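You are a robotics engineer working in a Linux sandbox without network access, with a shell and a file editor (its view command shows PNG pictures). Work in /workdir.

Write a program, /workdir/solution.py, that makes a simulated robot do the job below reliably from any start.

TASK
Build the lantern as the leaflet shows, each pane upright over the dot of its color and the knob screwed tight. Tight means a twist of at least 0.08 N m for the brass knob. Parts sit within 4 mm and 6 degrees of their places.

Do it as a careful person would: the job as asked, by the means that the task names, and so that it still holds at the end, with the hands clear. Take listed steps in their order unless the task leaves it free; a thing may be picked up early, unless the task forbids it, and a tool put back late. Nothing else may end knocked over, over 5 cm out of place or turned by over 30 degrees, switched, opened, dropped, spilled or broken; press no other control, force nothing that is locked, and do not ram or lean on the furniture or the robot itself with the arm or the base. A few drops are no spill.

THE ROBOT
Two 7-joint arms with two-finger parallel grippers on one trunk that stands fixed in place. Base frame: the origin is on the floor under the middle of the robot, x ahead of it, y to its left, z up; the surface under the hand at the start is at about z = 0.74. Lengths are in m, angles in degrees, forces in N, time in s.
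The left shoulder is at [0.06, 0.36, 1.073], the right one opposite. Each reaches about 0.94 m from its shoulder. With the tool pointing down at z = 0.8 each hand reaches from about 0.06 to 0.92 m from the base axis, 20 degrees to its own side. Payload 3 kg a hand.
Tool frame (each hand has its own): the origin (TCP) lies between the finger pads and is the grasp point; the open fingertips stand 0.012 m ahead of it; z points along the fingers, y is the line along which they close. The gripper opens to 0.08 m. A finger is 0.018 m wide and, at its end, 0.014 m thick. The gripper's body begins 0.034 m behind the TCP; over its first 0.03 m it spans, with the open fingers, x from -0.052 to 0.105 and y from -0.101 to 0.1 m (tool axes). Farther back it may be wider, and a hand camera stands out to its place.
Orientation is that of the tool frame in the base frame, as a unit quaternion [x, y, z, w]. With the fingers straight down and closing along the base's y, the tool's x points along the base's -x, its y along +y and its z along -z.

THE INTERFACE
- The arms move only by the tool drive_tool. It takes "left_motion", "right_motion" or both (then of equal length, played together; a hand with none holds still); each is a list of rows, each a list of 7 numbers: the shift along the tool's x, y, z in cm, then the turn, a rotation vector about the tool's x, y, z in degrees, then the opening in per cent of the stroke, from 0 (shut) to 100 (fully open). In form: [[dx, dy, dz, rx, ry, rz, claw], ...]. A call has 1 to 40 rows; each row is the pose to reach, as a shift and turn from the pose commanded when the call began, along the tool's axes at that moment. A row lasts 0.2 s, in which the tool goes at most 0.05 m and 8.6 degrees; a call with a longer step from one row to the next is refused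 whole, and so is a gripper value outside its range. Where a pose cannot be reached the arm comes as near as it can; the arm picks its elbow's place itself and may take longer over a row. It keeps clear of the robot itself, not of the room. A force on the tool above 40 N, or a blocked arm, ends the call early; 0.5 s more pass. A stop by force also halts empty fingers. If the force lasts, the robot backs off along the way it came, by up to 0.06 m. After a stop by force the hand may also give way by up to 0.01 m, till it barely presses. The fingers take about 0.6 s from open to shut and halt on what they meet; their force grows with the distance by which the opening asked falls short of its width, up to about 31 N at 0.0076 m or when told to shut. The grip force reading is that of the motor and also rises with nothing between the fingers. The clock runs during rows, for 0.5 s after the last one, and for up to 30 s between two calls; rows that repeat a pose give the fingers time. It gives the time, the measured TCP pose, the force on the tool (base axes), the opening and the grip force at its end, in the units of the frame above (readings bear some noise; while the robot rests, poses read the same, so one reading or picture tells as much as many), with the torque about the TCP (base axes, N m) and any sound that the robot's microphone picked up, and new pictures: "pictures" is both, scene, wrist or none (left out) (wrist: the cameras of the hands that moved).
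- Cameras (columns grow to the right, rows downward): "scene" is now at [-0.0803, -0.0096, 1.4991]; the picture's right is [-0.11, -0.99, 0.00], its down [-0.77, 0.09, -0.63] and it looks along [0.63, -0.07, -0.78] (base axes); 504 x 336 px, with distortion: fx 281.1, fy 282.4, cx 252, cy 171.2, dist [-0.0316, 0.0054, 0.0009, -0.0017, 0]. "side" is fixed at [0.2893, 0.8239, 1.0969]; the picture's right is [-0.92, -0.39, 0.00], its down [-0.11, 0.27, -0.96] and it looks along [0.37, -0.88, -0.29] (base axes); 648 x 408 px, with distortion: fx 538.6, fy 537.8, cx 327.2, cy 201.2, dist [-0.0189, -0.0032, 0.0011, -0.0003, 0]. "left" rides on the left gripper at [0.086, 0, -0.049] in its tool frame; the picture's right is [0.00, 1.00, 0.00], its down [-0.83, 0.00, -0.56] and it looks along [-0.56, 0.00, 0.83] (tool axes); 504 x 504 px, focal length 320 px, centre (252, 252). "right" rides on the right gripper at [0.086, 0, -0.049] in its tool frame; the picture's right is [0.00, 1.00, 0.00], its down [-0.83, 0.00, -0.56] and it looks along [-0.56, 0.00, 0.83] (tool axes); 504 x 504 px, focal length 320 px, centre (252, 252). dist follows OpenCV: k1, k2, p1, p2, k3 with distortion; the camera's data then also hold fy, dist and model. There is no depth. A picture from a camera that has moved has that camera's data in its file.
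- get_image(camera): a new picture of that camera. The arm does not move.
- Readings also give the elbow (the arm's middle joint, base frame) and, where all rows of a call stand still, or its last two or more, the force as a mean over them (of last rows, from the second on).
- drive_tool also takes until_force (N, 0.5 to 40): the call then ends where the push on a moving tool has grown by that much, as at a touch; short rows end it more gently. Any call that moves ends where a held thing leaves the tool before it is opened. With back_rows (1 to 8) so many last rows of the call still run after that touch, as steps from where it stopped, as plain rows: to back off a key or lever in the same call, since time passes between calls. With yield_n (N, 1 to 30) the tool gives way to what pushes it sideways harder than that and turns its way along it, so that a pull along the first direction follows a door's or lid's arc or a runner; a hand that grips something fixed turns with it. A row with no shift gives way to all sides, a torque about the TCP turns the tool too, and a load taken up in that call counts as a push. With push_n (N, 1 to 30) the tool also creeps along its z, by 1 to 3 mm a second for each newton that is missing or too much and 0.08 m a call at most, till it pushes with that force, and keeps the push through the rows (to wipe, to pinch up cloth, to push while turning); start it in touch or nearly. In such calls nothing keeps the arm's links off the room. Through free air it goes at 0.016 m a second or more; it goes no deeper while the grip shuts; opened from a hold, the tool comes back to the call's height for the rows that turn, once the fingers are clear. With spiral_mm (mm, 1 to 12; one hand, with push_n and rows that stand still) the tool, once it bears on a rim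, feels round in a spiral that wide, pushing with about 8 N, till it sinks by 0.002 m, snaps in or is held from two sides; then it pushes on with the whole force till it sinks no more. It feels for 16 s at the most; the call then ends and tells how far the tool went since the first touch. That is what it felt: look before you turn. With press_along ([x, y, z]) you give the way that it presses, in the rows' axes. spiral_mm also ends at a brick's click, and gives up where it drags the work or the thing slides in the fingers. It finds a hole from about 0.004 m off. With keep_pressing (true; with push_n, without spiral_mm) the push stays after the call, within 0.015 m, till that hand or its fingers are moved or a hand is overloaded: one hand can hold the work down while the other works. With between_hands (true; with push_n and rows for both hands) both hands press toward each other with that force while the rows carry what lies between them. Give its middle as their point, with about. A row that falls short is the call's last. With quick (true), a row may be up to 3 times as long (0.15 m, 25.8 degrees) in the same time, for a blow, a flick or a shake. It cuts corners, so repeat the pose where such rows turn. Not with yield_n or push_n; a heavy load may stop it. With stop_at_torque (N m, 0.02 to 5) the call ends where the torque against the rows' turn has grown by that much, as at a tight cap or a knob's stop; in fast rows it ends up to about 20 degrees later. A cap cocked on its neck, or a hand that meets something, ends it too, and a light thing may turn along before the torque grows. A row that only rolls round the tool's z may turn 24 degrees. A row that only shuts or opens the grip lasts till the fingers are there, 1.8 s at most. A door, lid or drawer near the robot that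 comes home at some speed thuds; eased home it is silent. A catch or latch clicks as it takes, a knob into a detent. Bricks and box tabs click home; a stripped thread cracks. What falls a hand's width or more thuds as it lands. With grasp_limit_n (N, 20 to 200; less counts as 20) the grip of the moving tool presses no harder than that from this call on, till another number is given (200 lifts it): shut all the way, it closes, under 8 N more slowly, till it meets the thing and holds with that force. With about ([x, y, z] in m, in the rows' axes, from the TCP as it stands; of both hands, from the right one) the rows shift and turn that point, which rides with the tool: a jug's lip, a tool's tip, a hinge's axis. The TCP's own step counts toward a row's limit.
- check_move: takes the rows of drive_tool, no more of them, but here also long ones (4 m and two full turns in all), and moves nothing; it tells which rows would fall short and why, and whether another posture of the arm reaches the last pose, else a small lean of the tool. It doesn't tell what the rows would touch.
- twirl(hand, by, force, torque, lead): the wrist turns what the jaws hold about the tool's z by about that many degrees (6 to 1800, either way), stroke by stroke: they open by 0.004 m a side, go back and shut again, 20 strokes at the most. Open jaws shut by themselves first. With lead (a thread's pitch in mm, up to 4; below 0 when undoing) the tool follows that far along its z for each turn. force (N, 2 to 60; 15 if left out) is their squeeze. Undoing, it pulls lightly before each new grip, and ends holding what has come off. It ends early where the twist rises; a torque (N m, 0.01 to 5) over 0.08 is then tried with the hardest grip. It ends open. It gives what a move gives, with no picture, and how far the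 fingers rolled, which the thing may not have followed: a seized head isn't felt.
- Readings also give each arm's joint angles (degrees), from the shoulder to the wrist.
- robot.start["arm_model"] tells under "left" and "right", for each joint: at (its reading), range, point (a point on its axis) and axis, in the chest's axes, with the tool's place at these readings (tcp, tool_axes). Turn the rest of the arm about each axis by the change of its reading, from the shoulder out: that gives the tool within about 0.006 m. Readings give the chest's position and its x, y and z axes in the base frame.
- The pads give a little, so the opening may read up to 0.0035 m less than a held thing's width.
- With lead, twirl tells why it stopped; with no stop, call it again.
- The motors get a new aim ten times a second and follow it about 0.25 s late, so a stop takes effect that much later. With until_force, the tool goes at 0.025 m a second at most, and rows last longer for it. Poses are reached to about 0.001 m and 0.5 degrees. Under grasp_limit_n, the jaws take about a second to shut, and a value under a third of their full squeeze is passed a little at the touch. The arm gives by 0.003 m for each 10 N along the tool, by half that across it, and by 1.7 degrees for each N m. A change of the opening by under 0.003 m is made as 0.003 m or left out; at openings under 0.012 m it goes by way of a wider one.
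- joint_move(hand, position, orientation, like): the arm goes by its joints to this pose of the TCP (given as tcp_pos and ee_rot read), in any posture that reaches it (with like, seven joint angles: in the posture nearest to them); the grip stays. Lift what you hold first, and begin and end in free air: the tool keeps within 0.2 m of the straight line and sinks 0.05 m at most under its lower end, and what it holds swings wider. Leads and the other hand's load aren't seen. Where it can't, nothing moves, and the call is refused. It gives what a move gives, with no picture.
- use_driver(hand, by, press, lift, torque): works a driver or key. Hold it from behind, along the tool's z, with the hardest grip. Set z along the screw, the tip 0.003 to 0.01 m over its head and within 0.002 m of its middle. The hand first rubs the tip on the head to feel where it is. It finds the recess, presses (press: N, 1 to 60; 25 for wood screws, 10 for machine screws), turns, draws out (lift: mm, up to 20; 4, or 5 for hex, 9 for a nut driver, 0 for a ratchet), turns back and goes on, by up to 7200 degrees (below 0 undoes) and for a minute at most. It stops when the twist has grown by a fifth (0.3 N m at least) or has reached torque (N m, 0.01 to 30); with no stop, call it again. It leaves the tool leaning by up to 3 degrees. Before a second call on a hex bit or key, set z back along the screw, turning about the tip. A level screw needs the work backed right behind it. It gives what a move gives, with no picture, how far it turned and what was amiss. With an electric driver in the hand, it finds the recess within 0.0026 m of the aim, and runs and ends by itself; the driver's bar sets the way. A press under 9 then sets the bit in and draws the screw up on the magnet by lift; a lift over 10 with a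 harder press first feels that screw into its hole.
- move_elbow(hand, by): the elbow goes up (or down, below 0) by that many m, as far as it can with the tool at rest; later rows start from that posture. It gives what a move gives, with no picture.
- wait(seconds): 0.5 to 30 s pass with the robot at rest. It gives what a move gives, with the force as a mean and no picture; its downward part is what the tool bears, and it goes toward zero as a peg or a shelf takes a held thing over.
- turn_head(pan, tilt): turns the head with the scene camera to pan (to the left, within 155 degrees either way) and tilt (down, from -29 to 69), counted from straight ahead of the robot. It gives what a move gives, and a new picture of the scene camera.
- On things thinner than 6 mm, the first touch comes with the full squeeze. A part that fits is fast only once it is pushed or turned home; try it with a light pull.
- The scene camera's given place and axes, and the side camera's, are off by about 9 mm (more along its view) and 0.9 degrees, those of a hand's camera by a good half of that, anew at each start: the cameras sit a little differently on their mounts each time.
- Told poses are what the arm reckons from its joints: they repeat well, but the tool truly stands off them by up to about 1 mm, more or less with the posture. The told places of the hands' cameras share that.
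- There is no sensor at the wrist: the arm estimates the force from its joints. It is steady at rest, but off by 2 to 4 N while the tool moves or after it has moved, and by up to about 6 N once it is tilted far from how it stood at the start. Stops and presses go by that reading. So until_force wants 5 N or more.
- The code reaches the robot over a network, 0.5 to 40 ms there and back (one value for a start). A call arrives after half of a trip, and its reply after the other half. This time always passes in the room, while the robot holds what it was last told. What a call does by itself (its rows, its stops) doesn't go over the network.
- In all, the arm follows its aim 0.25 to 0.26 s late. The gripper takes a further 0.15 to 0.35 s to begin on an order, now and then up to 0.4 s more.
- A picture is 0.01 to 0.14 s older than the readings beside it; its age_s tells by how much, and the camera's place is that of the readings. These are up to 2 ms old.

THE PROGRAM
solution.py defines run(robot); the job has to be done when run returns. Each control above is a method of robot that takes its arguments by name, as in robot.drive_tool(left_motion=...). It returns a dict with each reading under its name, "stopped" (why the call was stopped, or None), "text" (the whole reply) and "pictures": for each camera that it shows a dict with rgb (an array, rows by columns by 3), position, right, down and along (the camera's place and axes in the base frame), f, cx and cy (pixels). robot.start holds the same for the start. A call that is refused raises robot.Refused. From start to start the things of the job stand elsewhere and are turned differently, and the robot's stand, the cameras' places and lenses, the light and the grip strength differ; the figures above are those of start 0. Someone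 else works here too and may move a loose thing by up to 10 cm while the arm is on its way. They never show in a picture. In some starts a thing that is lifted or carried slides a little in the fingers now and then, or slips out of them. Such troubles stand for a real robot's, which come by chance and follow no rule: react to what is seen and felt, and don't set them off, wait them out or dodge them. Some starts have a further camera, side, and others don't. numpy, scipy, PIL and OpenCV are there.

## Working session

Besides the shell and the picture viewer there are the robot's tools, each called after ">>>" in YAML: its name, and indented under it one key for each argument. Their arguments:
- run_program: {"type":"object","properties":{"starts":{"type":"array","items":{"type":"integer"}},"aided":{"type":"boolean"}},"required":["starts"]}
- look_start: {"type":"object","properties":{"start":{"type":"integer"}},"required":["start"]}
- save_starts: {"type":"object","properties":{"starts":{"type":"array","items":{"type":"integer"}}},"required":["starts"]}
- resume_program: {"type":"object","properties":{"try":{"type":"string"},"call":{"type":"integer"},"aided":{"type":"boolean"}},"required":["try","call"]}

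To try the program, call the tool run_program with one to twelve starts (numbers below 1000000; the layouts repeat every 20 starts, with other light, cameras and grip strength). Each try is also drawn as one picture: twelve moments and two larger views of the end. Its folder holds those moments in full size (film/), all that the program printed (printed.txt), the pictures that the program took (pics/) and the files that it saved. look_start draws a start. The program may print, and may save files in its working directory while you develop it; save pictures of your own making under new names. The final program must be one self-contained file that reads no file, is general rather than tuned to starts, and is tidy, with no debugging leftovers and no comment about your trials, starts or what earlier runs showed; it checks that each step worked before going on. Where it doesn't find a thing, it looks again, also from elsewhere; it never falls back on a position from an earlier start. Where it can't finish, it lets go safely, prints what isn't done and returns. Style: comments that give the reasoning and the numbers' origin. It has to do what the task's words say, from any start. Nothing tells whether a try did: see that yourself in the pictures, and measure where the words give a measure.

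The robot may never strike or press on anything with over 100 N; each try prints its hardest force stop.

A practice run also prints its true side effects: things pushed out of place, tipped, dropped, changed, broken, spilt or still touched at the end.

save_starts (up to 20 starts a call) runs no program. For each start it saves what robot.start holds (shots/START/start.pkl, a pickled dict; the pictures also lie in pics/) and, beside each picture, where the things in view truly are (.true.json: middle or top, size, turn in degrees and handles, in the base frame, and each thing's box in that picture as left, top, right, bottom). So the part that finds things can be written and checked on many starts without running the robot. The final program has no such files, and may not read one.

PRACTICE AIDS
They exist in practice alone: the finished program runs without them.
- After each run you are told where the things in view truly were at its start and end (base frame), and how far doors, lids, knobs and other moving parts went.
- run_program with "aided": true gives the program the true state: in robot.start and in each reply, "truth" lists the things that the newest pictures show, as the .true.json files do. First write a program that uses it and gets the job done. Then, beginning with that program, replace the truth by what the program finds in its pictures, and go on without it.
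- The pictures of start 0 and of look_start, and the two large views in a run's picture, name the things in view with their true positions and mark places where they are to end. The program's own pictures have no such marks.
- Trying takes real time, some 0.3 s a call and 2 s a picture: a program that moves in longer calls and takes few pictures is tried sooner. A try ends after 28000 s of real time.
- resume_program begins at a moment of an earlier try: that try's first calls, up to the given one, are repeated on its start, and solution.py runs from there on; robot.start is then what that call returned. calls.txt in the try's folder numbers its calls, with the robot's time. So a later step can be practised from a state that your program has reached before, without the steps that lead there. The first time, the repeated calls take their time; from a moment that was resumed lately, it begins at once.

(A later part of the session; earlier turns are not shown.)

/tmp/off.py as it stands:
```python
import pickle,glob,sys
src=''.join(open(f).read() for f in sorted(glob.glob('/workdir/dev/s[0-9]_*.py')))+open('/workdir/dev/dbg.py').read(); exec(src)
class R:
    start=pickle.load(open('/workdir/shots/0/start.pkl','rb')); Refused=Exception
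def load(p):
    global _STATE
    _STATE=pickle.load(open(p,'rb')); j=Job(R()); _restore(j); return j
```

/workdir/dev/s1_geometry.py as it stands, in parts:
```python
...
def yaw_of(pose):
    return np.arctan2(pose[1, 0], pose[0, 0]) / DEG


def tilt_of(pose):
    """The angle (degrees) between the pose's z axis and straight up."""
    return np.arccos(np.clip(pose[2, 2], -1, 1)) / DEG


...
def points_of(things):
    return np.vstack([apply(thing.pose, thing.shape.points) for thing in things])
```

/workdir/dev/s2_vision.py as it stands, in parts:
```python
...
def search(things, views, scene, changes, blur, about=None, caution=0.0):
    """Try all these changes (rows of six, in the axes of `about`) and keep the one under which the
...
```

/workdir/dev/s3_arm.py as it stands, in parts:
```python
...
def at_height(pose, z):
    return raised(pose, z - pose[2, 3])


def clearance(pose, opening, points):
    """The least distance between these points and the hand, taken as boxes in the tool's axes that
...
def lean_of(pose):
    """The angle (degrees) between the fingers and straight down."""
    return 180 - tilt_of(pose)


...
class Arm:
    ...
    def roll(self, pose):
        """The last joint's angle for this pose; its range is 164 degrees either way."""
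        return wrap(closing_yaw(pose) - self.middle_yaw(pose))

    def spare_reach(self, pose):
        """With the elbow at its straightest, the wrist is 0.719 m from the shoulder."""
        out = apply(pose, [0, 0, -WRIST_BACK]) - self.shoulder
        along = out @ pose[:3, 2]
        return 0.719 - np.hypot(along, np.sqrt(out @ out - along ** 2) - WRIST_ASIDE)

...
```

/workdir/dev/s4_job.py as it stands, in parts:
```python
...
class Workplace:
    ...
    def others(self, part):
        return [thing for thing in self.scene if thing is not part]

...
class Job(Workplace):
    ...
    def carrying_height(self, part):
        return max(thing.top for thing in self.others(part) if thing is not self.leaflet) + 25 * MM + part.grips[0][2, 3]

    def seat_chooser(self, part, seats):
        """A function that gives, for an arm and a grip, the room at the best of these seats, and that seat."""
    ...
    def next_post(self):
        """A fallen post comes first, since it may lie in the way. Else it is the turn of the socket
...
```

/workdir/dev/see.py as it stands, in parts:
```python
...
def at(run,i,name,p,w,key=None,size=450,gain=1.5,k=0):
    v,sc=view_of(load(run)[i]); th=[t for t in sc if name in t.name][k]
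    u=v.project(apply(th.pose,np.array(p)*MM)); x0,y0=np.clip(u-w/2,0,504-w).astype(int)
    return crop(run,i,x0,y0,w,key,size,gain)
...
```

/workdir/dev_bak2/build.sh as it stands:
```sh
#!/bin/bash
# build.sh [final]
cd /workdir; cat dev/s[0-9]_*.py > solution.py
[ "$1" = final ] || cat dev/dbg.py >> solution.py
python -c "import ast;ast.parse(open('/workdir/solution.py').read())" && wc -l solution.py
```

```bash
cd /workdir; sed -n '/INJECT post 3.7/,/DROP post/p' runs/056_start17/log.txt | cut -c1-200 | head -80; grep DRAGGED runs/056_start17/log.txt | cut -c1-100
```

```text
 208.4 #29 EVENT INJECT post 3.7 [0.67 0.19 1.01]
 219.7 #31     fit table 1 1.00 [-3.1 -0.0 0.0][0.00 0.00 0.11]
 219.7 #31 edge 0.3609
 236.2 #35   locate_fallen 0.54 post at [0.675 0.239 0.823] tilt 0
 266.7 #38     fit post block 4 0.86 [0.7 -0.1 -0.3][0.00 0.00 0.04]
 266.7 #38    track post block True colour 0.86 [-0.8 0.3 0.1][0.00 0.00 0.04]
 266.7 #38   locate_fallen 0.58 post at [0.675 0.239 0.822] tilt 0
 266.7 #38    turn_post False
 266.7 #38 EVENT FOUND post at [0.675 0.239 0.822] tilt 0
 266.7 #38 state f38 call 176
 277.0 #38   fingers 0.0 0.0 17.5
 284.8 #39     fit post 1 0.90 [0.0 0.5 0.4][0.04 -0.06 0.04]
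 284.8 #39    turn_post False
 286.8 #40     fit post 1 0.86 [-0.1 -0.0 0.1][0.11 0.15 0.16]
 286.8 #40    turn_post False
 290.2 #40   left feel stopped in row 10 (left hand): touch err [-0.0 0.1 -69.3][-0.00 -0.00 -0.00] F [0.0, 0.0, 0.4] w 0.0 
 297.3 #40 SOUND ['heard: thud']
 297.3 #40   left feel  err [0.1 0.1 -0.1][-0.00 -0.00 0.00] F [0.8, 0.0, 0.3] w 0.0 
 319.1 #43     fit post block 4 0.89 [0.1 0.0 0.0][0.00 0.00 -0.05]
 319.1 #43    track post block True colour 0.88 [0.1 0.0 0.3][0.00 0.00 -0.05]
 319.1 #43   locate_fallen 0.75 post at [0.597 0.243 0.749] tilt 90
 319.1 #43    turn_post True
 319.1 #43  review post at [0.597 0.243 0.749] tilt 90
 319.1 #43 DRAGGED post at [0.597 0.243 0.749] tilt 90 -179
 319.1 #43   CANNOT REACH left [('[0.572 0.242 0.758]', '30'), ('[0.446 0.128 0.828]', '60')]
 331.8 #43   CANNOT REACH right [('[0.572 0.242 0.758]', '30'), ('[0.483 -0.365 0.828]', '60')]
 331.8 #43 TAKE post left roll -120 lean 15/75 grip [0.1 -7.7 113.1] [0.660 0.244 0.748]
 344.5 #44     fit post 1 0.97 [-0.4 -0.0 -0.0][0.04 -0.06 -0.09]
 346.7 #45     fit post 1 0.92 [0.1 -0.2 -0.0][-0.00 -0.01 0.10]
 349.0 #45   left feel stopped in row 4 (left hand): touch err [-0.4 0.5 -16.1][0.09 0.39 0.12] F [-1.0, 0.4, 1.7] w 0.0341 
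 374.8 #48     fit post block 4 0.86 [0.4 0.0 -0.1][0.00 0.00 0.06]
 374.8 #48    track post block True colour 0.91 [0.4 0.0 -0.1][0.00 0.00 0.06]
 374.8 #48     fit top frame 1 0.97 [-0.5 0.1 -0.7][0.00 0.00 0.03]
 374.8 #48    track top frame True colour 0.67 [-0.5 0.1 -0.7][0.00 0.00 0.03]
 374.8 #48   locate_fallen 0.78 post at [0.597 0.243 0.749] tilt 90
 374.8 #48    turn_post False
 374.8 #48  review post at [0.597 0.243 0.749] tilt 90
 374.8 #48  took False 
 374.8 #48   CANNOT REACH left [('[0.597 0.243 0.758]', '30'), ('[0.441 0.137 0.805]', '50')]
 386.6 #48   CANNOT REACH right [('[0.597 0.243 0.758]', '30'), ('[0.474 -0.370 0.805]', '50')]
 386.6 #48 TAKE post right roll 85 lean 15/105 grip [-0.1 -7.6 12.0] [0.535 0.241 0.749]
 400.4 #49     fit post 1 0.93 [-0.2 -0.3 -0.0][-0.07 0.13 -0.00]
 402.5 #50     fit post 1 0.88 [0.1 -0.3 0.1][-0.02 -0.01 0.08]
 404.8 #50   right feel stopped in row 4 (right hand): touch err [1.4 -0.1 -16.0][0.00 0.00 0.00] F [-3.2, 1.7, 2.3] w 0.0334 
 446.3 #53     fit post block 4 0.87 [0.0 -0.0 0.0][0.00 0.00 0.02]
 446.3 #53    track post block True colour 0.91 [0.0 -0.0 0.1][0.00 0.00 0.02]
 446.3 #53     fit top frame 1 0.96 [-1.1 0.6 -0.8][0.00 0.00 -0.02]
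 446.3 #53    track top frame True colour 0.69 [0.3 0.2 -0.1][0.00 0.00 -0.02]
 446.3 #53   locate_fallen 0.79 post at [0.597 0.243 0.749] tilt 90
 446.3 #53    turn_post True
 446.3 #53  review post at [0.597 0.243 0.749] tilt 90
 446.3 #53  took False 
 446.3 #53 TAKE post left roll 59 lean 15/75 grip [-0.0 -7.6 62.0] [0.660 0.244 0.749]
 461.1 #54     fit post 1 0.94 [-0.3 -0.9 0.2][-0.42 0.06 -0.01]
 463.3 #55     fit post 1 0.94 [0.0 0.0 0.0][0.16 0.05 -0.08]
 466.6 #55   left feel  err [0.1 0.5 -0.1][-0.00 0.00 -0.00] F [0.1, 0.5, 1.4] w 0.0341 
 468.1 #55   fingers 0 0.0175 23.0
 468.1 #55  took True [-0.1 0.1 0.4][-0.00 0.05 0.02]
 480.3 #55 stopped in row 12 (left hand): the held thing left the tool; the commanded pose is now the measured one 18.6
 480.3 #55 EVENT DROP post 12.2s [0.454 0.127 0.959] w 0.0 told
 319.1 #43 DRAGGED post at [0.597 0.243 0.749] tilt 90 -179
1109.0 #131 DRAGGED blue pane at [0.531 -0.247 0.755] tilt 91 -34
1175.0 #136 DRAGGED blue pane at [0.532 -0.259 0.753] tilt 91 -33
1241.0 #141 DRAGGED blue pane at [0.529 -0.274 0.751] tilt 91 -33
1307.1 #146 DRAGGED blue pane at [0.526 -0.276 0.742] tilt 90 -31
1375.6 #151 DRAGGED blue pane at [0.484 -0.288 0.741] tilt 90 -31
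1440.5 #156 DRAGGED blue pane at [0.436 -0.288 0.742] tilt 90 -32
1499.4 #161 DRAGGED blue pane at [0.437 -0.289 0.742] tilt 90 -31
1564.2 #166 DRAGGED blue pane at [0.388 -0.288 0.742] tilt 90 -31
1631.1 #171 DRAGGED blue pane at [0.379 -0.289 0.742] tilt 90 -81
1697.4 #176 DRAGGED blue pane at [0.381 -0.289 0.742] tilt 90 -139
1760.2 #181 DRAGGED blue pane at [0.381 -0.289 0.741] tilt 90 -140
1823.6 #186 DRAGGED blue pane at [0.380 -0.272 0.741] tilt 90 -179
1892.0 #191 DRAGGED blue pane at [0.381 -0.241 0.742] tilt 90 -180
2163.9 #208 DRAGGED blue pane at [0.381 -0.238 0.741] tilt 90 -130
2224.3 #213 DRAGGED blue pane at [0.381 -0.223 0.742] tilt 90 -92
2283.1 #218 DRAGGED blue pane at [0.380 -0.192 0.741] tilt 90 -92
2343.1 #223 DRAGGED blue pane at [0.379 -0.145 0.742] tilt 90 -92
2414.9 #228 DRAGGED blue pane at [0.382 -0.097 0.741] tilt 90 -91
2472.0 #233 DRAGGED blue pane at [0.390 -0.088 0.741] tilt 90 -107
2530.8 #238 DRAGGED blue pane at [0.393 -0.088 0.741] tilt 90 -118
2589.2 #243 DRAGGED blue pane at [0.392 -0.087 0.741] tilt 90 -122
2647.8 #248 DRAGGED blue pane at [0.391 -0.087 0.741] tilt 90 -136
2708.1 #253 DRAGGED blue pane at [0.381 -0.081 0.741] tilt 90 -176
```

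```bash
cd /workdir; sed -n '575,590p;615,626p;645,700p' runs/056_start17/log.txt | grep -v -E "fit |track" | cut -c1-230
```

```text
1440.5 #156  review blue pane at [0.436 -0.288 0.742] tilt 90
1440.5 #156 DRAGGED blue pane at [0.436 -0.288 0.742] tilt 90 -32
1440.5 #156   hook_plan [0.430 -0.280] None
1440.5 #156   hook_plan [0.430 -0.320] None
1456.6 #156   hook_plan [0.430 -0.240] ('left', '32', -90)
1470.8 #158   right feel stopped in row 10 (right hand): touch err [0.6 0.1 -8.0][-0.10 -0.06 0.00] F [-0.6, -0.3, 2.6] w 0.0458 
1472.4 #158   right feel stopped in row 6 (right hand): the force on the tool passed its limit at 51 N (the readings are from after the stop) err [-24.2 -42.1 -2.0][-0.00 -0.00 -0.00] F [-0.3, 0.5, 0.5] w 0.0458 
1499.4 #161   locate_fallen 0.91 blue pane at [0.437 -0.289 0.742] tilt 90
1499.4 #161  review blue pane at [0.437 -0.289 0.742] tilt 90
1499.4 #161 DRAGGED blue pane at [0.437 -0.289 0.742] tilt 90 -31
1499.4 #161   hook_plan [0.430 -0.280] None
1499.4 #161   hook_plan [0.430 -0.320] None
1516.1 #161   hook_plan [0.430 -0.240] ('left', '32', -90)
1697.4 #176  review blue pane at [0.381 -0.289 0.742] tilt 90
1697.4 #176 DRAGGED blue pane at [0.381 -0.289 0.742] tilt 90 -139
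1697.4 #176   hook_plan [0.430 -0.280] None
1697.4 #176   hook_plan [0.430 -0.320] None
1713.3 #176   hook_plan [0.430 -0.240] ('left', '32', -90)
1728.8 #178   right feel stopped in row 11 (right hand): touch err [-0.4 0.0 -8.1][-0.09 -0.07 -0.00] F [-0.4, 2.1, 1.9] w 0.0458 
1730.5 #178   right feel stopped in row 6 (right hand): the force on the tool passed its limit at 40 N (the readings are from after the stop) err [9.2 -13.4 -1.9][0.13 -0.28 -39.11] F [-1.2, 1.2, 4.2] w 0.0458 
1760.2 #181   locate_fallen 0.97 blue pane at [0.381 -0.289 0.741] tilt 90
1760.2 #181  review blue pane at [0.381 -0.289 0.741] tilt 90
1760.2 #181 DRAGGED blue pane at [0.381 -0.289 0.741] tilt 90 -140
1892.0 #191  review blue pane at [0.381 -0.241 0.742] tilt 90
1892.0 #191 DRAGGED blue pane at [0.381 -0.241 0.742] tilt 90 -180
1907.1 #191   hook_plan [0.430 -0.241] ('left', '32', -90)
1917.7 #191   left MOVE  err [0.4 78.0 -125.8][0.50 -0.69 0.16] F [1.0, 0.2, 2.5] w 0.0379 
1923.4 #192   left feel  err [0.7 77.8 -161.2][0.48 -0.66 0.09] F [0.9, 0.3, 2.5] w 0.0379 
1925.1 #192   fingers 0 0.0 18.5
1963.1 #195   locate_fallen 1.00 blue pane at [0.381 -0.241 0.742] tilt 90
1963.1 #195  review blue pane at [0.381 -0.241 0.742] tilt 90
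1979.2 #195   hook_plan [0.430 -0.240] ('left', '32', -90)
1991.0 #195   left MOVE  err [0.4 78.4 -126.8][0.00 -0.42 -0.27] F [-0.3, 0.2, 1.9] w 0.0379 
1996.6 #196   left feel  err [0.4 78.3 -161.0][0.00 -0.42 -0.27] F [-0.4, 0.1, 1.7] w 0.0379 
1998.3 #196   fingers 0 0.0 17.8
2034.4 #199   locate_fallen 1.00 blue pane at [0.381 -0.241 0.742] tilt 90
2034.4 #199  review blue pane at [0.381 -0.241 0.742] tilt 90
2049.3 #199   hook_plan [0.430 -0.240] ('left', '32', -90)
2059.7 #199   left MOVE  err [-0.5 67.4 -108.9][-0.40 -0.10 0.06] F [0.0, -0.4, 2.6] w 0.0379 
2064.4 #200   left feel  err [-0.6 68.8 -142.7][0.00 0.00 0.00] F [0.2, -0.3, 2.1] w 0.0379 
2065.9 #200   fingers 0 0.0 18.0
2102.7 #203   locate_fallen 1.00 blue pane at [0.381 -0.241 0.742] tilt 90
2102.7 #203  review blue pane at [0.381 -0.241 0.742] tilt 90
2102.7 #203   hook_plan [0.430 -0.240] None
2102.7 #203   hook_plan [0.430 -0.240] None
2102.7 #203   hook_plan [0.430 -0.280] None
2102.7 #203   hook_plan [0.430 -0.320] None
2102.7 #203   CANNOT REACH right [('[0.350 -0.360 0.746]', '32')]
2102.7 #203   CANNOT REACH right [('[0.350 -0.360 0.746]', '32')]
2102.7 #203   hook_plan [0.430 -0.360] None
2102.7 #203   CANNOT REACH right [('[0.350 -0.400 0.746]', '32')]
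2102.7 #203   CANNOT REACH right [('[0.350 -0.400 0.746]', '32')]
2102.7 #203   hook_plan [0.430 -0.400] None
2102.7 #203   CANNOT REACH right [('[0.350 -0.440 0.746]', '32')]
2102.7 #203   CANNOT REACH right [('[0.350 -0.440 0.746]', '32')]
2102.7 #203   hook_plan [0.430 -0.440] None
2102.7 #203   hook_plan [0.430 -0.080] ('right', '32', 90)
2129.0 #205   right feel stopped in row 10 (right hand): touch err [-0.2 -0.0 -7.4][0.03 -0.11 0.00] F [0.3, 0.8, 2.8] w 0.0458 
2136.1 #205   right feel stopped in row 10 (right hand): the force on the tool passed its limit at 40 N (the readings are from after the stop) err [-0.6 -0.2 -2.2][-0.30 -0.23 3.02] F [-1.0, 1.0, 1.3] w 0.0458 
2163.9 #208   locate_fallen 0.97 blue pane at [0.381 -0.238 0.741] tilt 90
2163.9 #208  review blue pane at [0.381 -0.238 0.741] tilt 90
2163.9 #208 DRAGGED blue pane at [0.381 -0.238 0.741] tilt 90 -130
2163.9 #208   hook_plan [0.430 -0.240] None
2163.9 #208   hook_plan [0.430 -0.280] None
2163.9 #208   hook_plan [0.430 -0.320] None
2163.9 #208   hook_plan [0.430 -0.360] None
2163.9 #208   hook_plan [0.430 -0.400] None
2163.9 #208   hook_plan [0.430 -0.440] None
2163.9 #208   hook_plan [0.430 -0.080] ('right', '32', 90)
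2190.2 #210   right feel stopped in row 11 (right hand): touch err [0.6 -0.1 -8.0][-0.09 -0.01 -0.00] F [-3.5, 2.9, 7.5] w 0.0458 
2197.2 #210   right feel  err [-0.7 -0.6 -1.9][0.16 -0.03 0.48] F [-1.7, 0.4, 8.2] w 0.0456 
```

```bash
cd /workdir; cat > /tmp/t.py <<'E'
exec(open('/tmp/off.py').read())
j=load('/workdir/runs/056_start17/state_f38.pkl')
part,seats=j.next_post(); print(part.at,yaw_of(part.pose),tilt_of(part.pose),[p.at.round(3) for p in j.posts])
pts=points_of(j.others(part)); c=j.carrying_height(part)
for g in part.grips:
    pose=part.pose@g; arm=j.left
    print('lean %.0f'%lean_of(pose),'reach %.3f'%min(arm.spare_reach(pose),arm.spare_reach(at_height(pose,c))),'roll %.0f'%arm.roll(pose),'clear %.4f'%clearance(pose,part.opening,pts), '%.4f'%j.seat_chooser(part,seats)(arm,g)[0])
E
python /tmp/t.py; python dev/see.py 056_start17 3 450 36:post 38:post 40:post
```

```text
[0.6752301  0.23890898 0.7594385 ] 161.07445719335882 0.16762742486860235 [array([0.666, 0.372, 0.745]), array([0.675, 0.239, 0.759]), array([0.689, 0.274, 0.745]), array([0.701, 0.225, 0.745])]
lean 0 reach 0.162 roll -143 clear -0.0054 0.0166
lean 0 reach 0.162 roll -53 clear -0.0067 0.0165
lean 0 reach 0.162 roll 37 clear -0.0054 0.0164
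lean 0 reach 0.162 roll 127 clear -0.0067 0.0167
lean 12 reach 0.115 roll -143 clear -0.0054 0.0136
lean 12 reach 0.155 roll -53 clear -0.0064 0.0135
lean 12 reach 0.207 roll 37 clear -0.0054 0.0135
lean 12 reach 0.168 roll 127 clear -0.0069 0.0137
lean 24 reach 0.069 roll -143 clear -0.0054 0.0104
lean 24 reach 0.148 roll -53 clear -0.0065 0.0105
lean 24 reach 0.248 roll 37 clear -0.0054 0.0106
lean 24 reach 0.172 roll 127 clear -0.0069 0.0107
lean 12 reach 0.207 roll -143 clear -0.0054 0.0136
lean 12 reach 0.168 roll -53 clear -0.0069 0.0135
lean 12 reach 0.115 roll 37 clear -0.0054 0.0131
lean 12 reach 0.155 roll 127 clear -0.0064 0.0137
```

View /tmp/a.png

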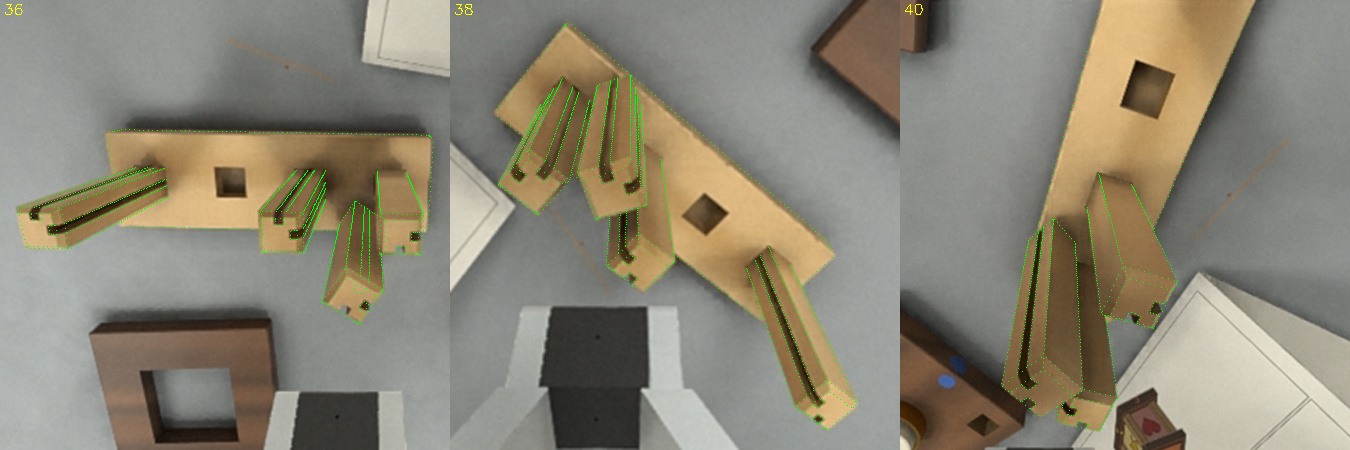

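```bash
cd /workdir; grep -H "MOVE  err" runs/0{26,27,45,46,47,52,54,55,56}*/log.txt | cut -c6-150 | head -40; python - <<'E'
import re,glob,numpy as np
out=[]
for f in glob.glob('/workdir/runs/0[2-5]*/log.txt'):
    for l in open(f):
        m=re.search(r'TAKE (.*) (left|right) roll (\S+) lean (\S+) .*\[(\S+) (\S+) (\S+)\]$',l.strip())
        if m:
            s=np.array([.06,.36 if m[2]=='left' else -.36]); p=np.array([float(m[5]),float(m[6])]); d=p-s
            t=np.clip(-s@d/(d@d),0,1); out.append((round(np.linalg.norm(s+t*d),3),m[1],m[2],p.round(2).tolist(),f[14:25]))
for o in sorted(set(map(str,out)))[:12]: print(o)
E
```

```text
026_start4/log.txt:  95.8 #11   right MOVE  err [-1.3 3.6 -0.7][-0.11 0.11 -0.16] F [-0.6, 0.6, -0.1] w 0.0621 
026_start5/log.txt: 121.8 #16   right MOVE  err [-0.2 0.7 3.8][-0.25 0.07 0.00] F [-0.9, 0.4, -0.4] w 0.0464 cup z 38.9
026_start7/log.txt: 122.3 #16   right MOVE  err [-0.4 0.3 4.4][-0.16 0.30 0.00] F [-0.4, -3.1, -1.7] w 0.0457 cup z 38.7
027_start10/log.txt: 158.2 #26   right MOVE  err [-0.0 0.1 3.8][-0.25 -0.05 -0.02] F [-0.2, -0.2, -1.9] w 0.046 cup z 39.3
027_start10/log.txt: 172.4 #29   right MOVE  err [-0.2 0.3 3.7][0.02 0.16 0.00] F [0.7, 0.5, -0.7] w 0.046 cup z 39.2
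027_start14/log.txt: 111.6 #16   left MOVE  err [-0.1 -0.2 3.7][0.16 -0.02 0.09] F [-0.7, -0.6, -1.5] w 0.046 cup z 38.7
027_start18/log.txt: 123.0 #17   right MOVE  err [0.2 0.0 3.9][-0.07 0.09 0.00] F [0.0, -0.5, -2.0] w 0.0462 cup z 38.9
027_start18/log.txt: 139.5 #21   right MOVE  err [0.6 -0.5 4.1][-0.16 0.03 0.00] F [0.1, -0.2, -1.4] w 0.046 cup z 39.0
027_start9/log.txt: 127.8 #19   left MOVE  err [0.2 -0.1 3.9][0.16 0.04 0.06] F [0.0, -1.7, -0.9] w 0.0458 cup z 39.0
045_start19/log.txt:  49.9 #6   right MOVE  err [-3.6 -0.6 -0.9][-0.33 0.22 -0.37] F [0.1, 0.7, 0.7] w 0.0801 
046_start13/log.txt: 499.9 #58   left MOVE  err [6.6 0.3 -3.2][-0.30 0.51 -0.39] F [-1.8, 3.9, 20.2] w 0.0376 tea light z 18.3
046_start14/log.txt: 832.3 #141   right MOVE  err [-3.4 -31.9 0.3][-20.50 -5.77 -4.65] F [0.6, -3.4, -0.5] w 0.0195 
046_start14/log.txt: 833.2 #141   right MOVE  err [2.8 -29.4 -16.4][-19.90 -5.45 -4.83] F [1.1, -2.5, -0.8] w 0.0195 
046_start14/log.txt: 836.4 #142   right MOVE  err [21.6 16.2 -6.7][-34.90 -23.16 99.25] F [0.1, -1.4, -0.6] w 0.0195 
046_start14/log.txt: 838.6 #142   right MOVE  err [20.2 16.9 -3.0][-32.46 -23.49 95.30] F [0.4, -3.2, -0.4] w 0.0195 
046_start14/log.txt: 842.7 #143   right MOVE  err [-33.2 18.4 -13.8][19.66 21.63 -150.89] F [1.3, -3.4, -0.6] w 0.0195 
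046_start14/log.txt: 845.4 #143   right MOVE  err [-36.6 20.1 -10.0][19.71 22.96 -156.48] F [0.8, -1.1, 0.3] w 0.0195 
046_start14/log.txt: 851.6 #144   right MOVE  err [68.7 242.3 182.5][-18.44 0.25 7.38] F [1.1, -1.8, -0.3] w 0.0195 
046_start14/log.txt: 852.5 #144   right MOVE  err [68.0 237.7 183.7][-18.09 0.46 7.66] F [0.3, -1.3, -1.9] w 0.0195 
046_start14/log.txt: 864.1 #144   left MOVE  err [5.1 -3.1 -14.4][-1.46 -0.33 -0.39] F [1.5, -1.3, -0.6] w 0.046 
047_start13/log.txt: 381.6 #54   right MOVE  err [0.4 0.7 6.1][-0.00 0.00 0.00] F [1.0, 0.2, -0.2] w 0.0191 
047_start18/log.txt:1140.8 #126   left MOVE  err [-1.8 6.4 -5.2][-2.54 -0.08 -0.27] F [2.1, 0.3, 13.9] w 0.023 
047_start18/log.txt:1142.1 #126   left MOVE  err [2.1 -4.4 8.3][2.30 0.23 0.07] F [1.0, 0.7, -1.3] w 0.003 
052_start4/log.txt:1791.7 #184   right MOVE  err [-93.5 -0.4 -77.0][-0.32 0.01 0.38] F [0.2, -0.2, -1.0] w 0.0177 post z 274.8
052_start4/log.txt:1793.9 #185   right MOVE  err [-107.2 1.0 -88.8][-0.94 0.01 -0.20] F [-0.2, 0.7, -1.4] w 0.0177 post z 270.8
052_start4/log.txt:1804.2 #185   right MOVE  err [4.8 -44.3 9.5][-15.95 -50.07 -64.95] F [-0.7, 0.3, 0.3] w 0.0337 
052_start4/log.txt:1805.2 #185   right MOVE  err [16.8 -0.9 18.8][-0.13 -0.50 0.07] F [-0.1, 1.0, -1.7] w 0.0337 
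055_start5/log.txt:  92.4 #11   right MOVE  err [1.5 -3.6 0.4][0.31 0.19 0.23] F [-1.4, -0.6, 2.0] w 0.062 
056_start17/log.txt:1917.7 #191   left MOVE  err [0.4 78.0 -125.8][0.50 -0.69 0.16] F [1.0, 0.2, 2.5] w 0.0379 
056_start17/log.txt:1991.0 #195   left MOVE  err [0.4 78.4 -126.8][0.00 -0.42 -0.27] F [-0.3, 0.2, 1.9] w 0.0379 
056_start17/log.txt:2059.7 #199   left MOVE  err [-0.5 67.4 -108.9][-0.40 -0.10 0.06] F [0.0, -0.4, 2.6] w 0.0379 
056_start17/log.txt:2780.7 #259   left MOVE  err [1.2 -0.1 5.6][0.00 0.00 -0.00] F [-0.3, 0.3, -0.8] w 0.019 
(np.float64(0.205), 'knob', 'left', [0.3, -0.17], '052_start2/')
(np.float64(0.214), 'cup', 'left', [0.31, -0.14], '044_start4/')
(np.float64(0.215), 'cup', 'left', [0.31, -0.14], '044_start4/')
(np.float64(0.227), 'cup', 'left', [0.32, -0.11], '044_start4/')
(np.float64(0.227), 'cup', 'left', [0.33, -0.13], '044_start4/')
(np.float64(0.231), 'cup', 'left', [0.32, -0.1], '044_start4/')
(np.float64(0.233), 'roof', 'left', [0.41, -0.24], '052_start6/')
(np.float64(0.235), 'top frame', 'right', [0.44, 0.29], '055_start5/')
(np.float64(0.237), 'cup', 'left', [0.34, -0.1], '044_start4/')
(np.float64(0.239), 'cup', 'left', [0.35, -0.12], '044_start4/')
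(np.float64(0.24), 'cup', 'left', [0.35, -0.11], '044_start4/')
(np.float64(0.242), 'cup', 'right', [0.42, 0.22], '055_start12')
```

```bash
cd /workdir; ls; ls dev; wc -l dev/s*.py; cat dev/build.sh; cat dev/s1_geometry.py
```

```text
dev
dev_bak1
dev_bak2
dev_bak3
pics
runs
shots
solution.py
start0
summ.py
build.sh
dbg.py
e1.py
e2.py
e3.py
e4.py
e5.py
e6.py
ed.py
exlib.py
fall.py
film.py
ik.py
l1.py
l2.py
l3.py
l4.py
lab.sh
lablib.py
meas.py
mont.py
raw.py
refine.py
s1_geometry.py
s2_vision.py
s3_arm.py
s4_job.py
see.py
showrec.py
tools.py
   315 dev/s1_geometry.py
   489 dev/s2_vision.py
   264 dev/s3_arm.py
   810 dev/s4_job.py
    39 dev/see.py
    15 dev/showrec.py
  1932 total
#!/bin/bash
# build.sh [final | python settings for the debug hooks]
cd /workdir; cat dev/s[0-9]_*.py > solution.py
[ "$1" = final ] || { cat dev/dbg.py >> solution.py; echo "$1" >> solution.py; }
python -c "import ast;ast.parse(open('/workdir/solution.py').read())" && wc -l solution.py
import itertools

import cv2
import numpy as np
from scipy.optimize import least_squares
from scipy.spatial import ConvexHull, KDTree
from scipy.spatial.transform import Rotation

MM = 0.001
DEG = np.pi / 180
TABLE = 0.74                        # height of the table top, from the task


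# ----------------------------------------------------------------------------------------------
# Poses are 4 x 4 matrices; a yaw is in degrees about the vertical.
# ----------------------------------------------------------------------------------------------

def nudge(x=0.0, y=0.0, z=0.0, rx=0.0, ry=0.0, rz=0.0):
    """The pose with this shift (m) and this rotation vector (rad)."""
    pose = np.eye(4)
    pose[:3, :3] = Rotation.from_rotvec([rx, ry, rz]).as_matrix()
    pose[:3, 3] = x, y, z
    return pose


def upright(x=0.0, y=0.0, z=0.0, yaw=0.0):
    return nudge(x, y, z, rz=yaw * DEG)


def inverse(pose):
    return np.linalg.inv(pose)


def between(a, b):
    """The six numbers of the nudge, in a's axes, that leads from a to b."""
    step = inverse(a) @ b
    return np.r_[step[:3, 3], Rotation.from_matrix(step[:3, :3]).as_rotvec()]


def apply(pose, points):
    return np.asarray(points, float) @ pose[:3, :3].T + pose[:3, 3]


def yaw_of(pose):
    return np.arctan2(pose[1, 0], pose[0, 0]) / DEG


def tilt_of(pose):
    """The angle (degrees) between the pose's z axis and straight up."""
    return np.arccos(np.clip(pose[2, 2], -1, 1)) / DEG


def wrap(angle, period=360.0):
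    return (angle + period / 2) % period - period / 2


def best_of(offers):
    """Of tuples that begin with a score, the one with the highest."""
    return max(offers, key=lambda offer: offer[0], default=(-np.inf, None))


def unit(v):
    return v / (np.linalg.norm(v, axis=-1, keepdims=True) + 1e-12)


# ----------------------------------------------------------------------------------------------
# Models of the parts. Sizes are in mm, measured from calibrated close-ups; the origin of each
# lies in the middle of its underside.
# ----------------------------------------------------------------------------------------------

UP = np.array([0.0, 0.0, 1.0])


def square(z, hx, hy=None, x=0.0, y=0.0):
    hy = hx if hy is None else hy
    return np.array([[x + hx, y - hy, z], [x + hx, y + hy, z], [x - hx, y + hy, z], [x - hx, y - hy, z]])


def bevelled(hx, hy, height, bevel):
    """The rings of a box with all its edges bevelled."""
    def ring(z, inset):
        corners = square(z, hx - inset, hy - inset)
        return np.array([corner + unit(corners[(i + k) % 4] - corner) * bevel for i, corner in enumerate(corners) for k in (-1, 1)])

    return ring(0, bevel), ring(bevel, 0), ring(height - bevel, 0), ring(height, bevel)


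def circle(z, r, x=0.0, y=0.0, n=36):
    a = np.arange(n) * 2 * np.pi / n
    return np.stack([x + r * np.cos(a), y + r * np.sin(a), np.full(n, z)], 1)


class Shape:
    """What a camera can see of a part: points along its edges, points on its skin, and the convex
    solids that hide whatever lies behind them."""

    def __init__(self, spacing):
        self.spacing = spacing
        self.edges = np.zeros((0, 14))      # point, direction, the two faces' normals, is a crease, weight
        self.skin = np.zeros((0, 6))        # point, normal
        self.solids = []                    # planes (normal, offset) of each convex solid
        self.corners = np.zeros((0, 3))

    @property
    def middle(self):
        return (self.corners.min(0) + self.corners.max(0)) / 2

    @property
    def points(self):
        return np.vstack([self.edges[::2, :3], self.skin[:, :3], self.corners])

    def line(self, a, b, normal, other=None, crease=True, arc=False):
        """The points of a straight edge share their error, so a long edge must not outvote the
        short ones at its ends: each weighs about the same. An arc is a small piece of a ring."""
        a, b = np.asarray(a, float), np.asarray(b, float)
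        if np.linalg.norm(b - a) < 2.5 and not arc:
            return
        n = max(1 if arc else 3, int(np.linalg.norm(b - a) / self.spacing))
        points = (a + (b - a) * ((np.arange(n) + 0.5) / n)[:, None]) * MM
        rest = np.r_[unit(b - a), normal, normal if other is None else other, crease, (1.0 if arc else 3.0 * n ** 0.33) / n]
        self.edges = np.vstack([self.edges, np.hstack([points, np.tile(rest, (n, 1))])])

    def mark(self, ring, normal=UP):
        """A closed outline on a face: a hole's rim or a painted dot."""
        for a, b in zip(ring, np.roll(ring, -1, 0)):
            self.line(a, b, normal, arc=len(ring) > 4)

    def solid(self, *rings):
        points = np.vstack(rings) * MM
        self.solids.append(np.unique(ConvexHull(points).equations.round(6), axis=0))
        self.corners = np.vstack([self.corners, points])

    def patch(self, quad, normal):
        a, b, c, d = quad
        steps = [(np.arange(n) + 0.5) / n for n in
                 (max(1, int(np.linalg.norm(p - a) / (3 * self.spacing))) for p in (b, d))]
        points = [(a + (b - a) * s) * (1 - t) + (d + (c - d) * s) * t for s in steps[0] for t in steps[1]]
        self.skin = np.vstack([self.skin, np.hstack([np.array(points) * MM, np.tile(normal, (len(points), 1))])])

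    def loft(self, *rings, top=True, sharp=True):
        """A convex solid through these level rings, from the bottom up. Rounded sides, and edges
        that are not sharp, show truly only where they turn away from the camera."""
        self.solid(*rings)
        n = len(rings[0])
        sides = [unit(np.cross(np.roll(lo, -1, 0) - lo, hi - lo)) for lo, hi in zip(rings, rings[1:])]
        faces = [np.tile(-UP, (n, 1))] + sides + [np.tile(UP, (n, 1))]
        for k, ring in enumerate(rings):
            for i in range(n):
                j = (i + 1) % n
                if faces[k][i] @ faces[k + 1][i] < 0.999:
                    self.line(ring[i], ring[j], faces[k][i], faces[k + 1][i], sharp, arc=n > 8)
                if k < len(sides):
                    self.line(ring[i], rings[k + 1][i], sides[k][i - 1], sides[k][i], crease=n == 4)
                    self.patch([ring[i], ring[j], rings[k + 1][j], rings[k + 1][i]], sides[k][i])
        if top:
            self.patch(rings[-1][::n // 4], UP)
        return self


SOCKET = 46.0           # the posts' sockets, from the base's middle along each of its axes
DOT = 59.5              # the coloured dots, likewise
BASE_TOP, POST_TOP, PANE_TOP, FRAME_TOP = 24.0, 125.0, 98.0, 18.0
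SIDES = np.array([[1, 0], [0, 1], [-1, 0], [0, -1]])


def base_shape():
    shape = Shape(3.0).loft(*bevelled(68, 68, BASE_TOP, 1.0), sharp=False)
    shape.mark(circle(BASE_TOP, 23.4))
    for x, y in SIDES:
        shape.mark(square(BASE_TOP, 9.1, x=SOCKET * (x - y), y=SOCKET * (x + y)))
        shape.mark(circle(BASE_TOP + 0.4, 5.5, DOT * x, DOT * y, n=16))
    return shape


def frame_shape():
    shape = Shape(3.0)
    outer, inner = square(0, 64), square(0, 33)
    lid = FRAME_TOP * UP
    for i, out in enumerate(np.c_[SIDES, np.zeros(4)]):
        j, before = (i + 1) % 4, np.cross(out, UP)
        rail = np.array([outer[i], outer[j], inner[j], inner[i]])
        shape.solid(rail, rail + lid)
        shape.patch(rail + lid, UP)
        shape.line(outer[i], outer[i] + lid, out, before)
        for ring, normal in ((outer, out), (inner, -out)):
            shape.line(ring[i], ring[j], normal, -UP)
            shape.line(ring[i] + lid, ring[j] + lid, normal, UP)
    return shape


def post_shape():
    """Chamfered at both ends; grooves 4 wide and 5 deep run down its +x and +y faces."""
    shape = Shape(2.0).loft(square(0, 7), square(3, 9), square(122, 9), square(POST_TOP, 7))
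    for out, across in ((np.eye(3)[0], np.eye(3)[1]), (np.eye(3)[1], np.eye(3)[0])):
        floor = 4 * out + POST_TOP * UP
        shape.line(floor - 2 * across, floor + 2 * across, UP)
        for lip in (2 * across, -2 * across):
            shape.line(9 * out + lip + 3 * UP, 9 * out + lip + 122 * UP, out)
            shape.line(floor + lip, floor + lip + 3 * out, UP)
    return shape


def pane_shape():
    """It spans its x axis. The two lower corners are clipped, and a printed bar marks the top."""
    shape = Shape(1.5).loft(square(0, 38.5, 1.5), square(4, 41, 1.5), square(PANE_TOP, 41, 1.5))
    for face in (1, -1):
        shape.mark(square(1.6 * face, 35, 3, y=92.2)[:, [0, 2, 1]], [0, face, 0])
    return shape


def roof_shape():
    """A chamfered spigot that drops into the frame, the pyramid, the chimney and the stud."""
    shape = Shape(2.5).loft(square(8, 50), square(10, 50), square(33, 18), top=False)
    shape.loft(square(33, 15), square(52.5, 15))
    shape.solid(square(0, 30), square(8, 32.5))
    return shape.loft(circle(52.5, 2.9, n=16), circle(61, 2.9, n=16), circle(62, 2.1, n=16), top=False, sharp=False)


def cup_shape():
    """The rim is chamfered inside. The floor and twelve staves leave the view into it open."""
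    shape = Shape(2.0).loft(circle(0, 21.6), circle(1.4, 23), circle(20, 23.1), sharp=False)
    shape.edges[shape.edges[:, 2] > 19.9 * MM, 12] = 1
    shape.mark(circle(0, 21.6), -UP)
    shape.mark(circle(20, 21))
    shape.mark(circle(4, 20))
    throat = circle(18, 20)
    for a, b in zip(throat, np.roll(throat, -1, 0)):
        shape.line(a, b, -unit((a + b) * [1, 1, 0]), arc=True)
    shape.solids = []
    shape.solid(circle(0, 21.6), circle(1.4, 23), circle(4, 23))
    for i in range(12):
        shape.solid(*(circle(z, r, n=12)[[i - 1, i]] for z in (3, 19) for r in (20.8, 23)))
    return shape


def light_shape():
    """Only the flame tells its top from its bottom. It has another colour, so it gets no skin."""
    shape = Shape(2.0).loft(*(circle(z, r, n=12) for z, r in ((27.2, 2.3), (32, 4.3), (40, 3.1), (46.5, 0.6))), sharp=False)
    shape.skin = shape.skin[:0]
    return shape.loft(circle(0, 17.5), circle(1.5, 19), circle(26.2, 19), circle(27.2, 18), sharp=False)


def knob_shape():
    """A neck, a fluted head and a smooth dome."""
    shape = Shape(2.0).loft(circle(0, 9.8), circle(12, 6.6), top=False, sharp=False)
    shape.loft(circle(12, 10.1), circle(15.1, 13.2), circle(25.1, 13.2), circle(28, 10.8), circle(30, 7.5), circle(31.3, 3.8), sharp=False)
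    shape.edges[np.abs(shape.edges[:, 2] - 25.1 * MM) < 0.01 * MM, 12] = 1
    return shape


def block_shape(hx, hy, height):
    return Shape(3.0).loft(*bevelled(hx, hy, height, 1.0), sharp=False)


def leaflet_shape():
    """A board of 420 x 300 that leans back by 30 degrees; its origin lies under its front edge."""
    foot, head = square(3, 2, 210, x=1), square(264, 2, 210, x=152)
    shape, normal = Shape(6.0), np.array([-np.cos(30 * DEG), 0, 0.5])
    face = np.array([foot[2], foot[3], head[3], head[2]])
    shape.solid(foot, head, square(0, 2, 210, x=193))
    shape.mark(face, normal)
    shape.patch(face, normal)
    return shape


def table_shape():
    """Only its near edge, which runs along its y axis."""
    shape = Shape(10.0)
    shape.line([0, -550, 0], [0, 550, 0], UP)
    return shape


def finger_shape(width):
    """Both fingers in the tool's axes, a millimetre too large, so that their outline is never
    taken for an edge of a part."""
    shape, gap = Shape(3.0), width / MM / 2 + 0.3
    for side in (1, -1):
        shape.solid(square(13, 10, 7.6, y=side * (gap + 7.6)), square(-45, 13, 17, y=side * (gap + 17)))
    return shape


class Thing:
    def __init__(self, name, shape, colours=(), pose=None):
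        self.name, self.shape, self.colours = name, shape, colours
        self.pose = upright(z=TABLE) if pose is None else pose

    @property
    def at(self):
        return self.pose[:3, 3]

    @property
    def middle(self):
        """Its pose, with the origin moved to its middle."""
        return self.pose @ nudge(*self.shape.middle)

    @property
    def corners(self):
        return apply(self.pose, self.shape.corners)

    @property
    def top(self):
        return self.corners[:, 2].max()

    @property
    def level(self):
        """A level pose under its middle: the axes in which it slides and turns on the table."""
        return upright(*self.middle[:2, 3], TABLE)

    def contains(self, point):
        local = apply(inverse(self.pose), point)
        return any((planes[:, :3] @ local + planes[:, 3] < 0).all() for planes in self.shape.solids)


def points_of(things):
    return np.vstack([apply(thing.pose, thing.shape.points) for thing in things])
```

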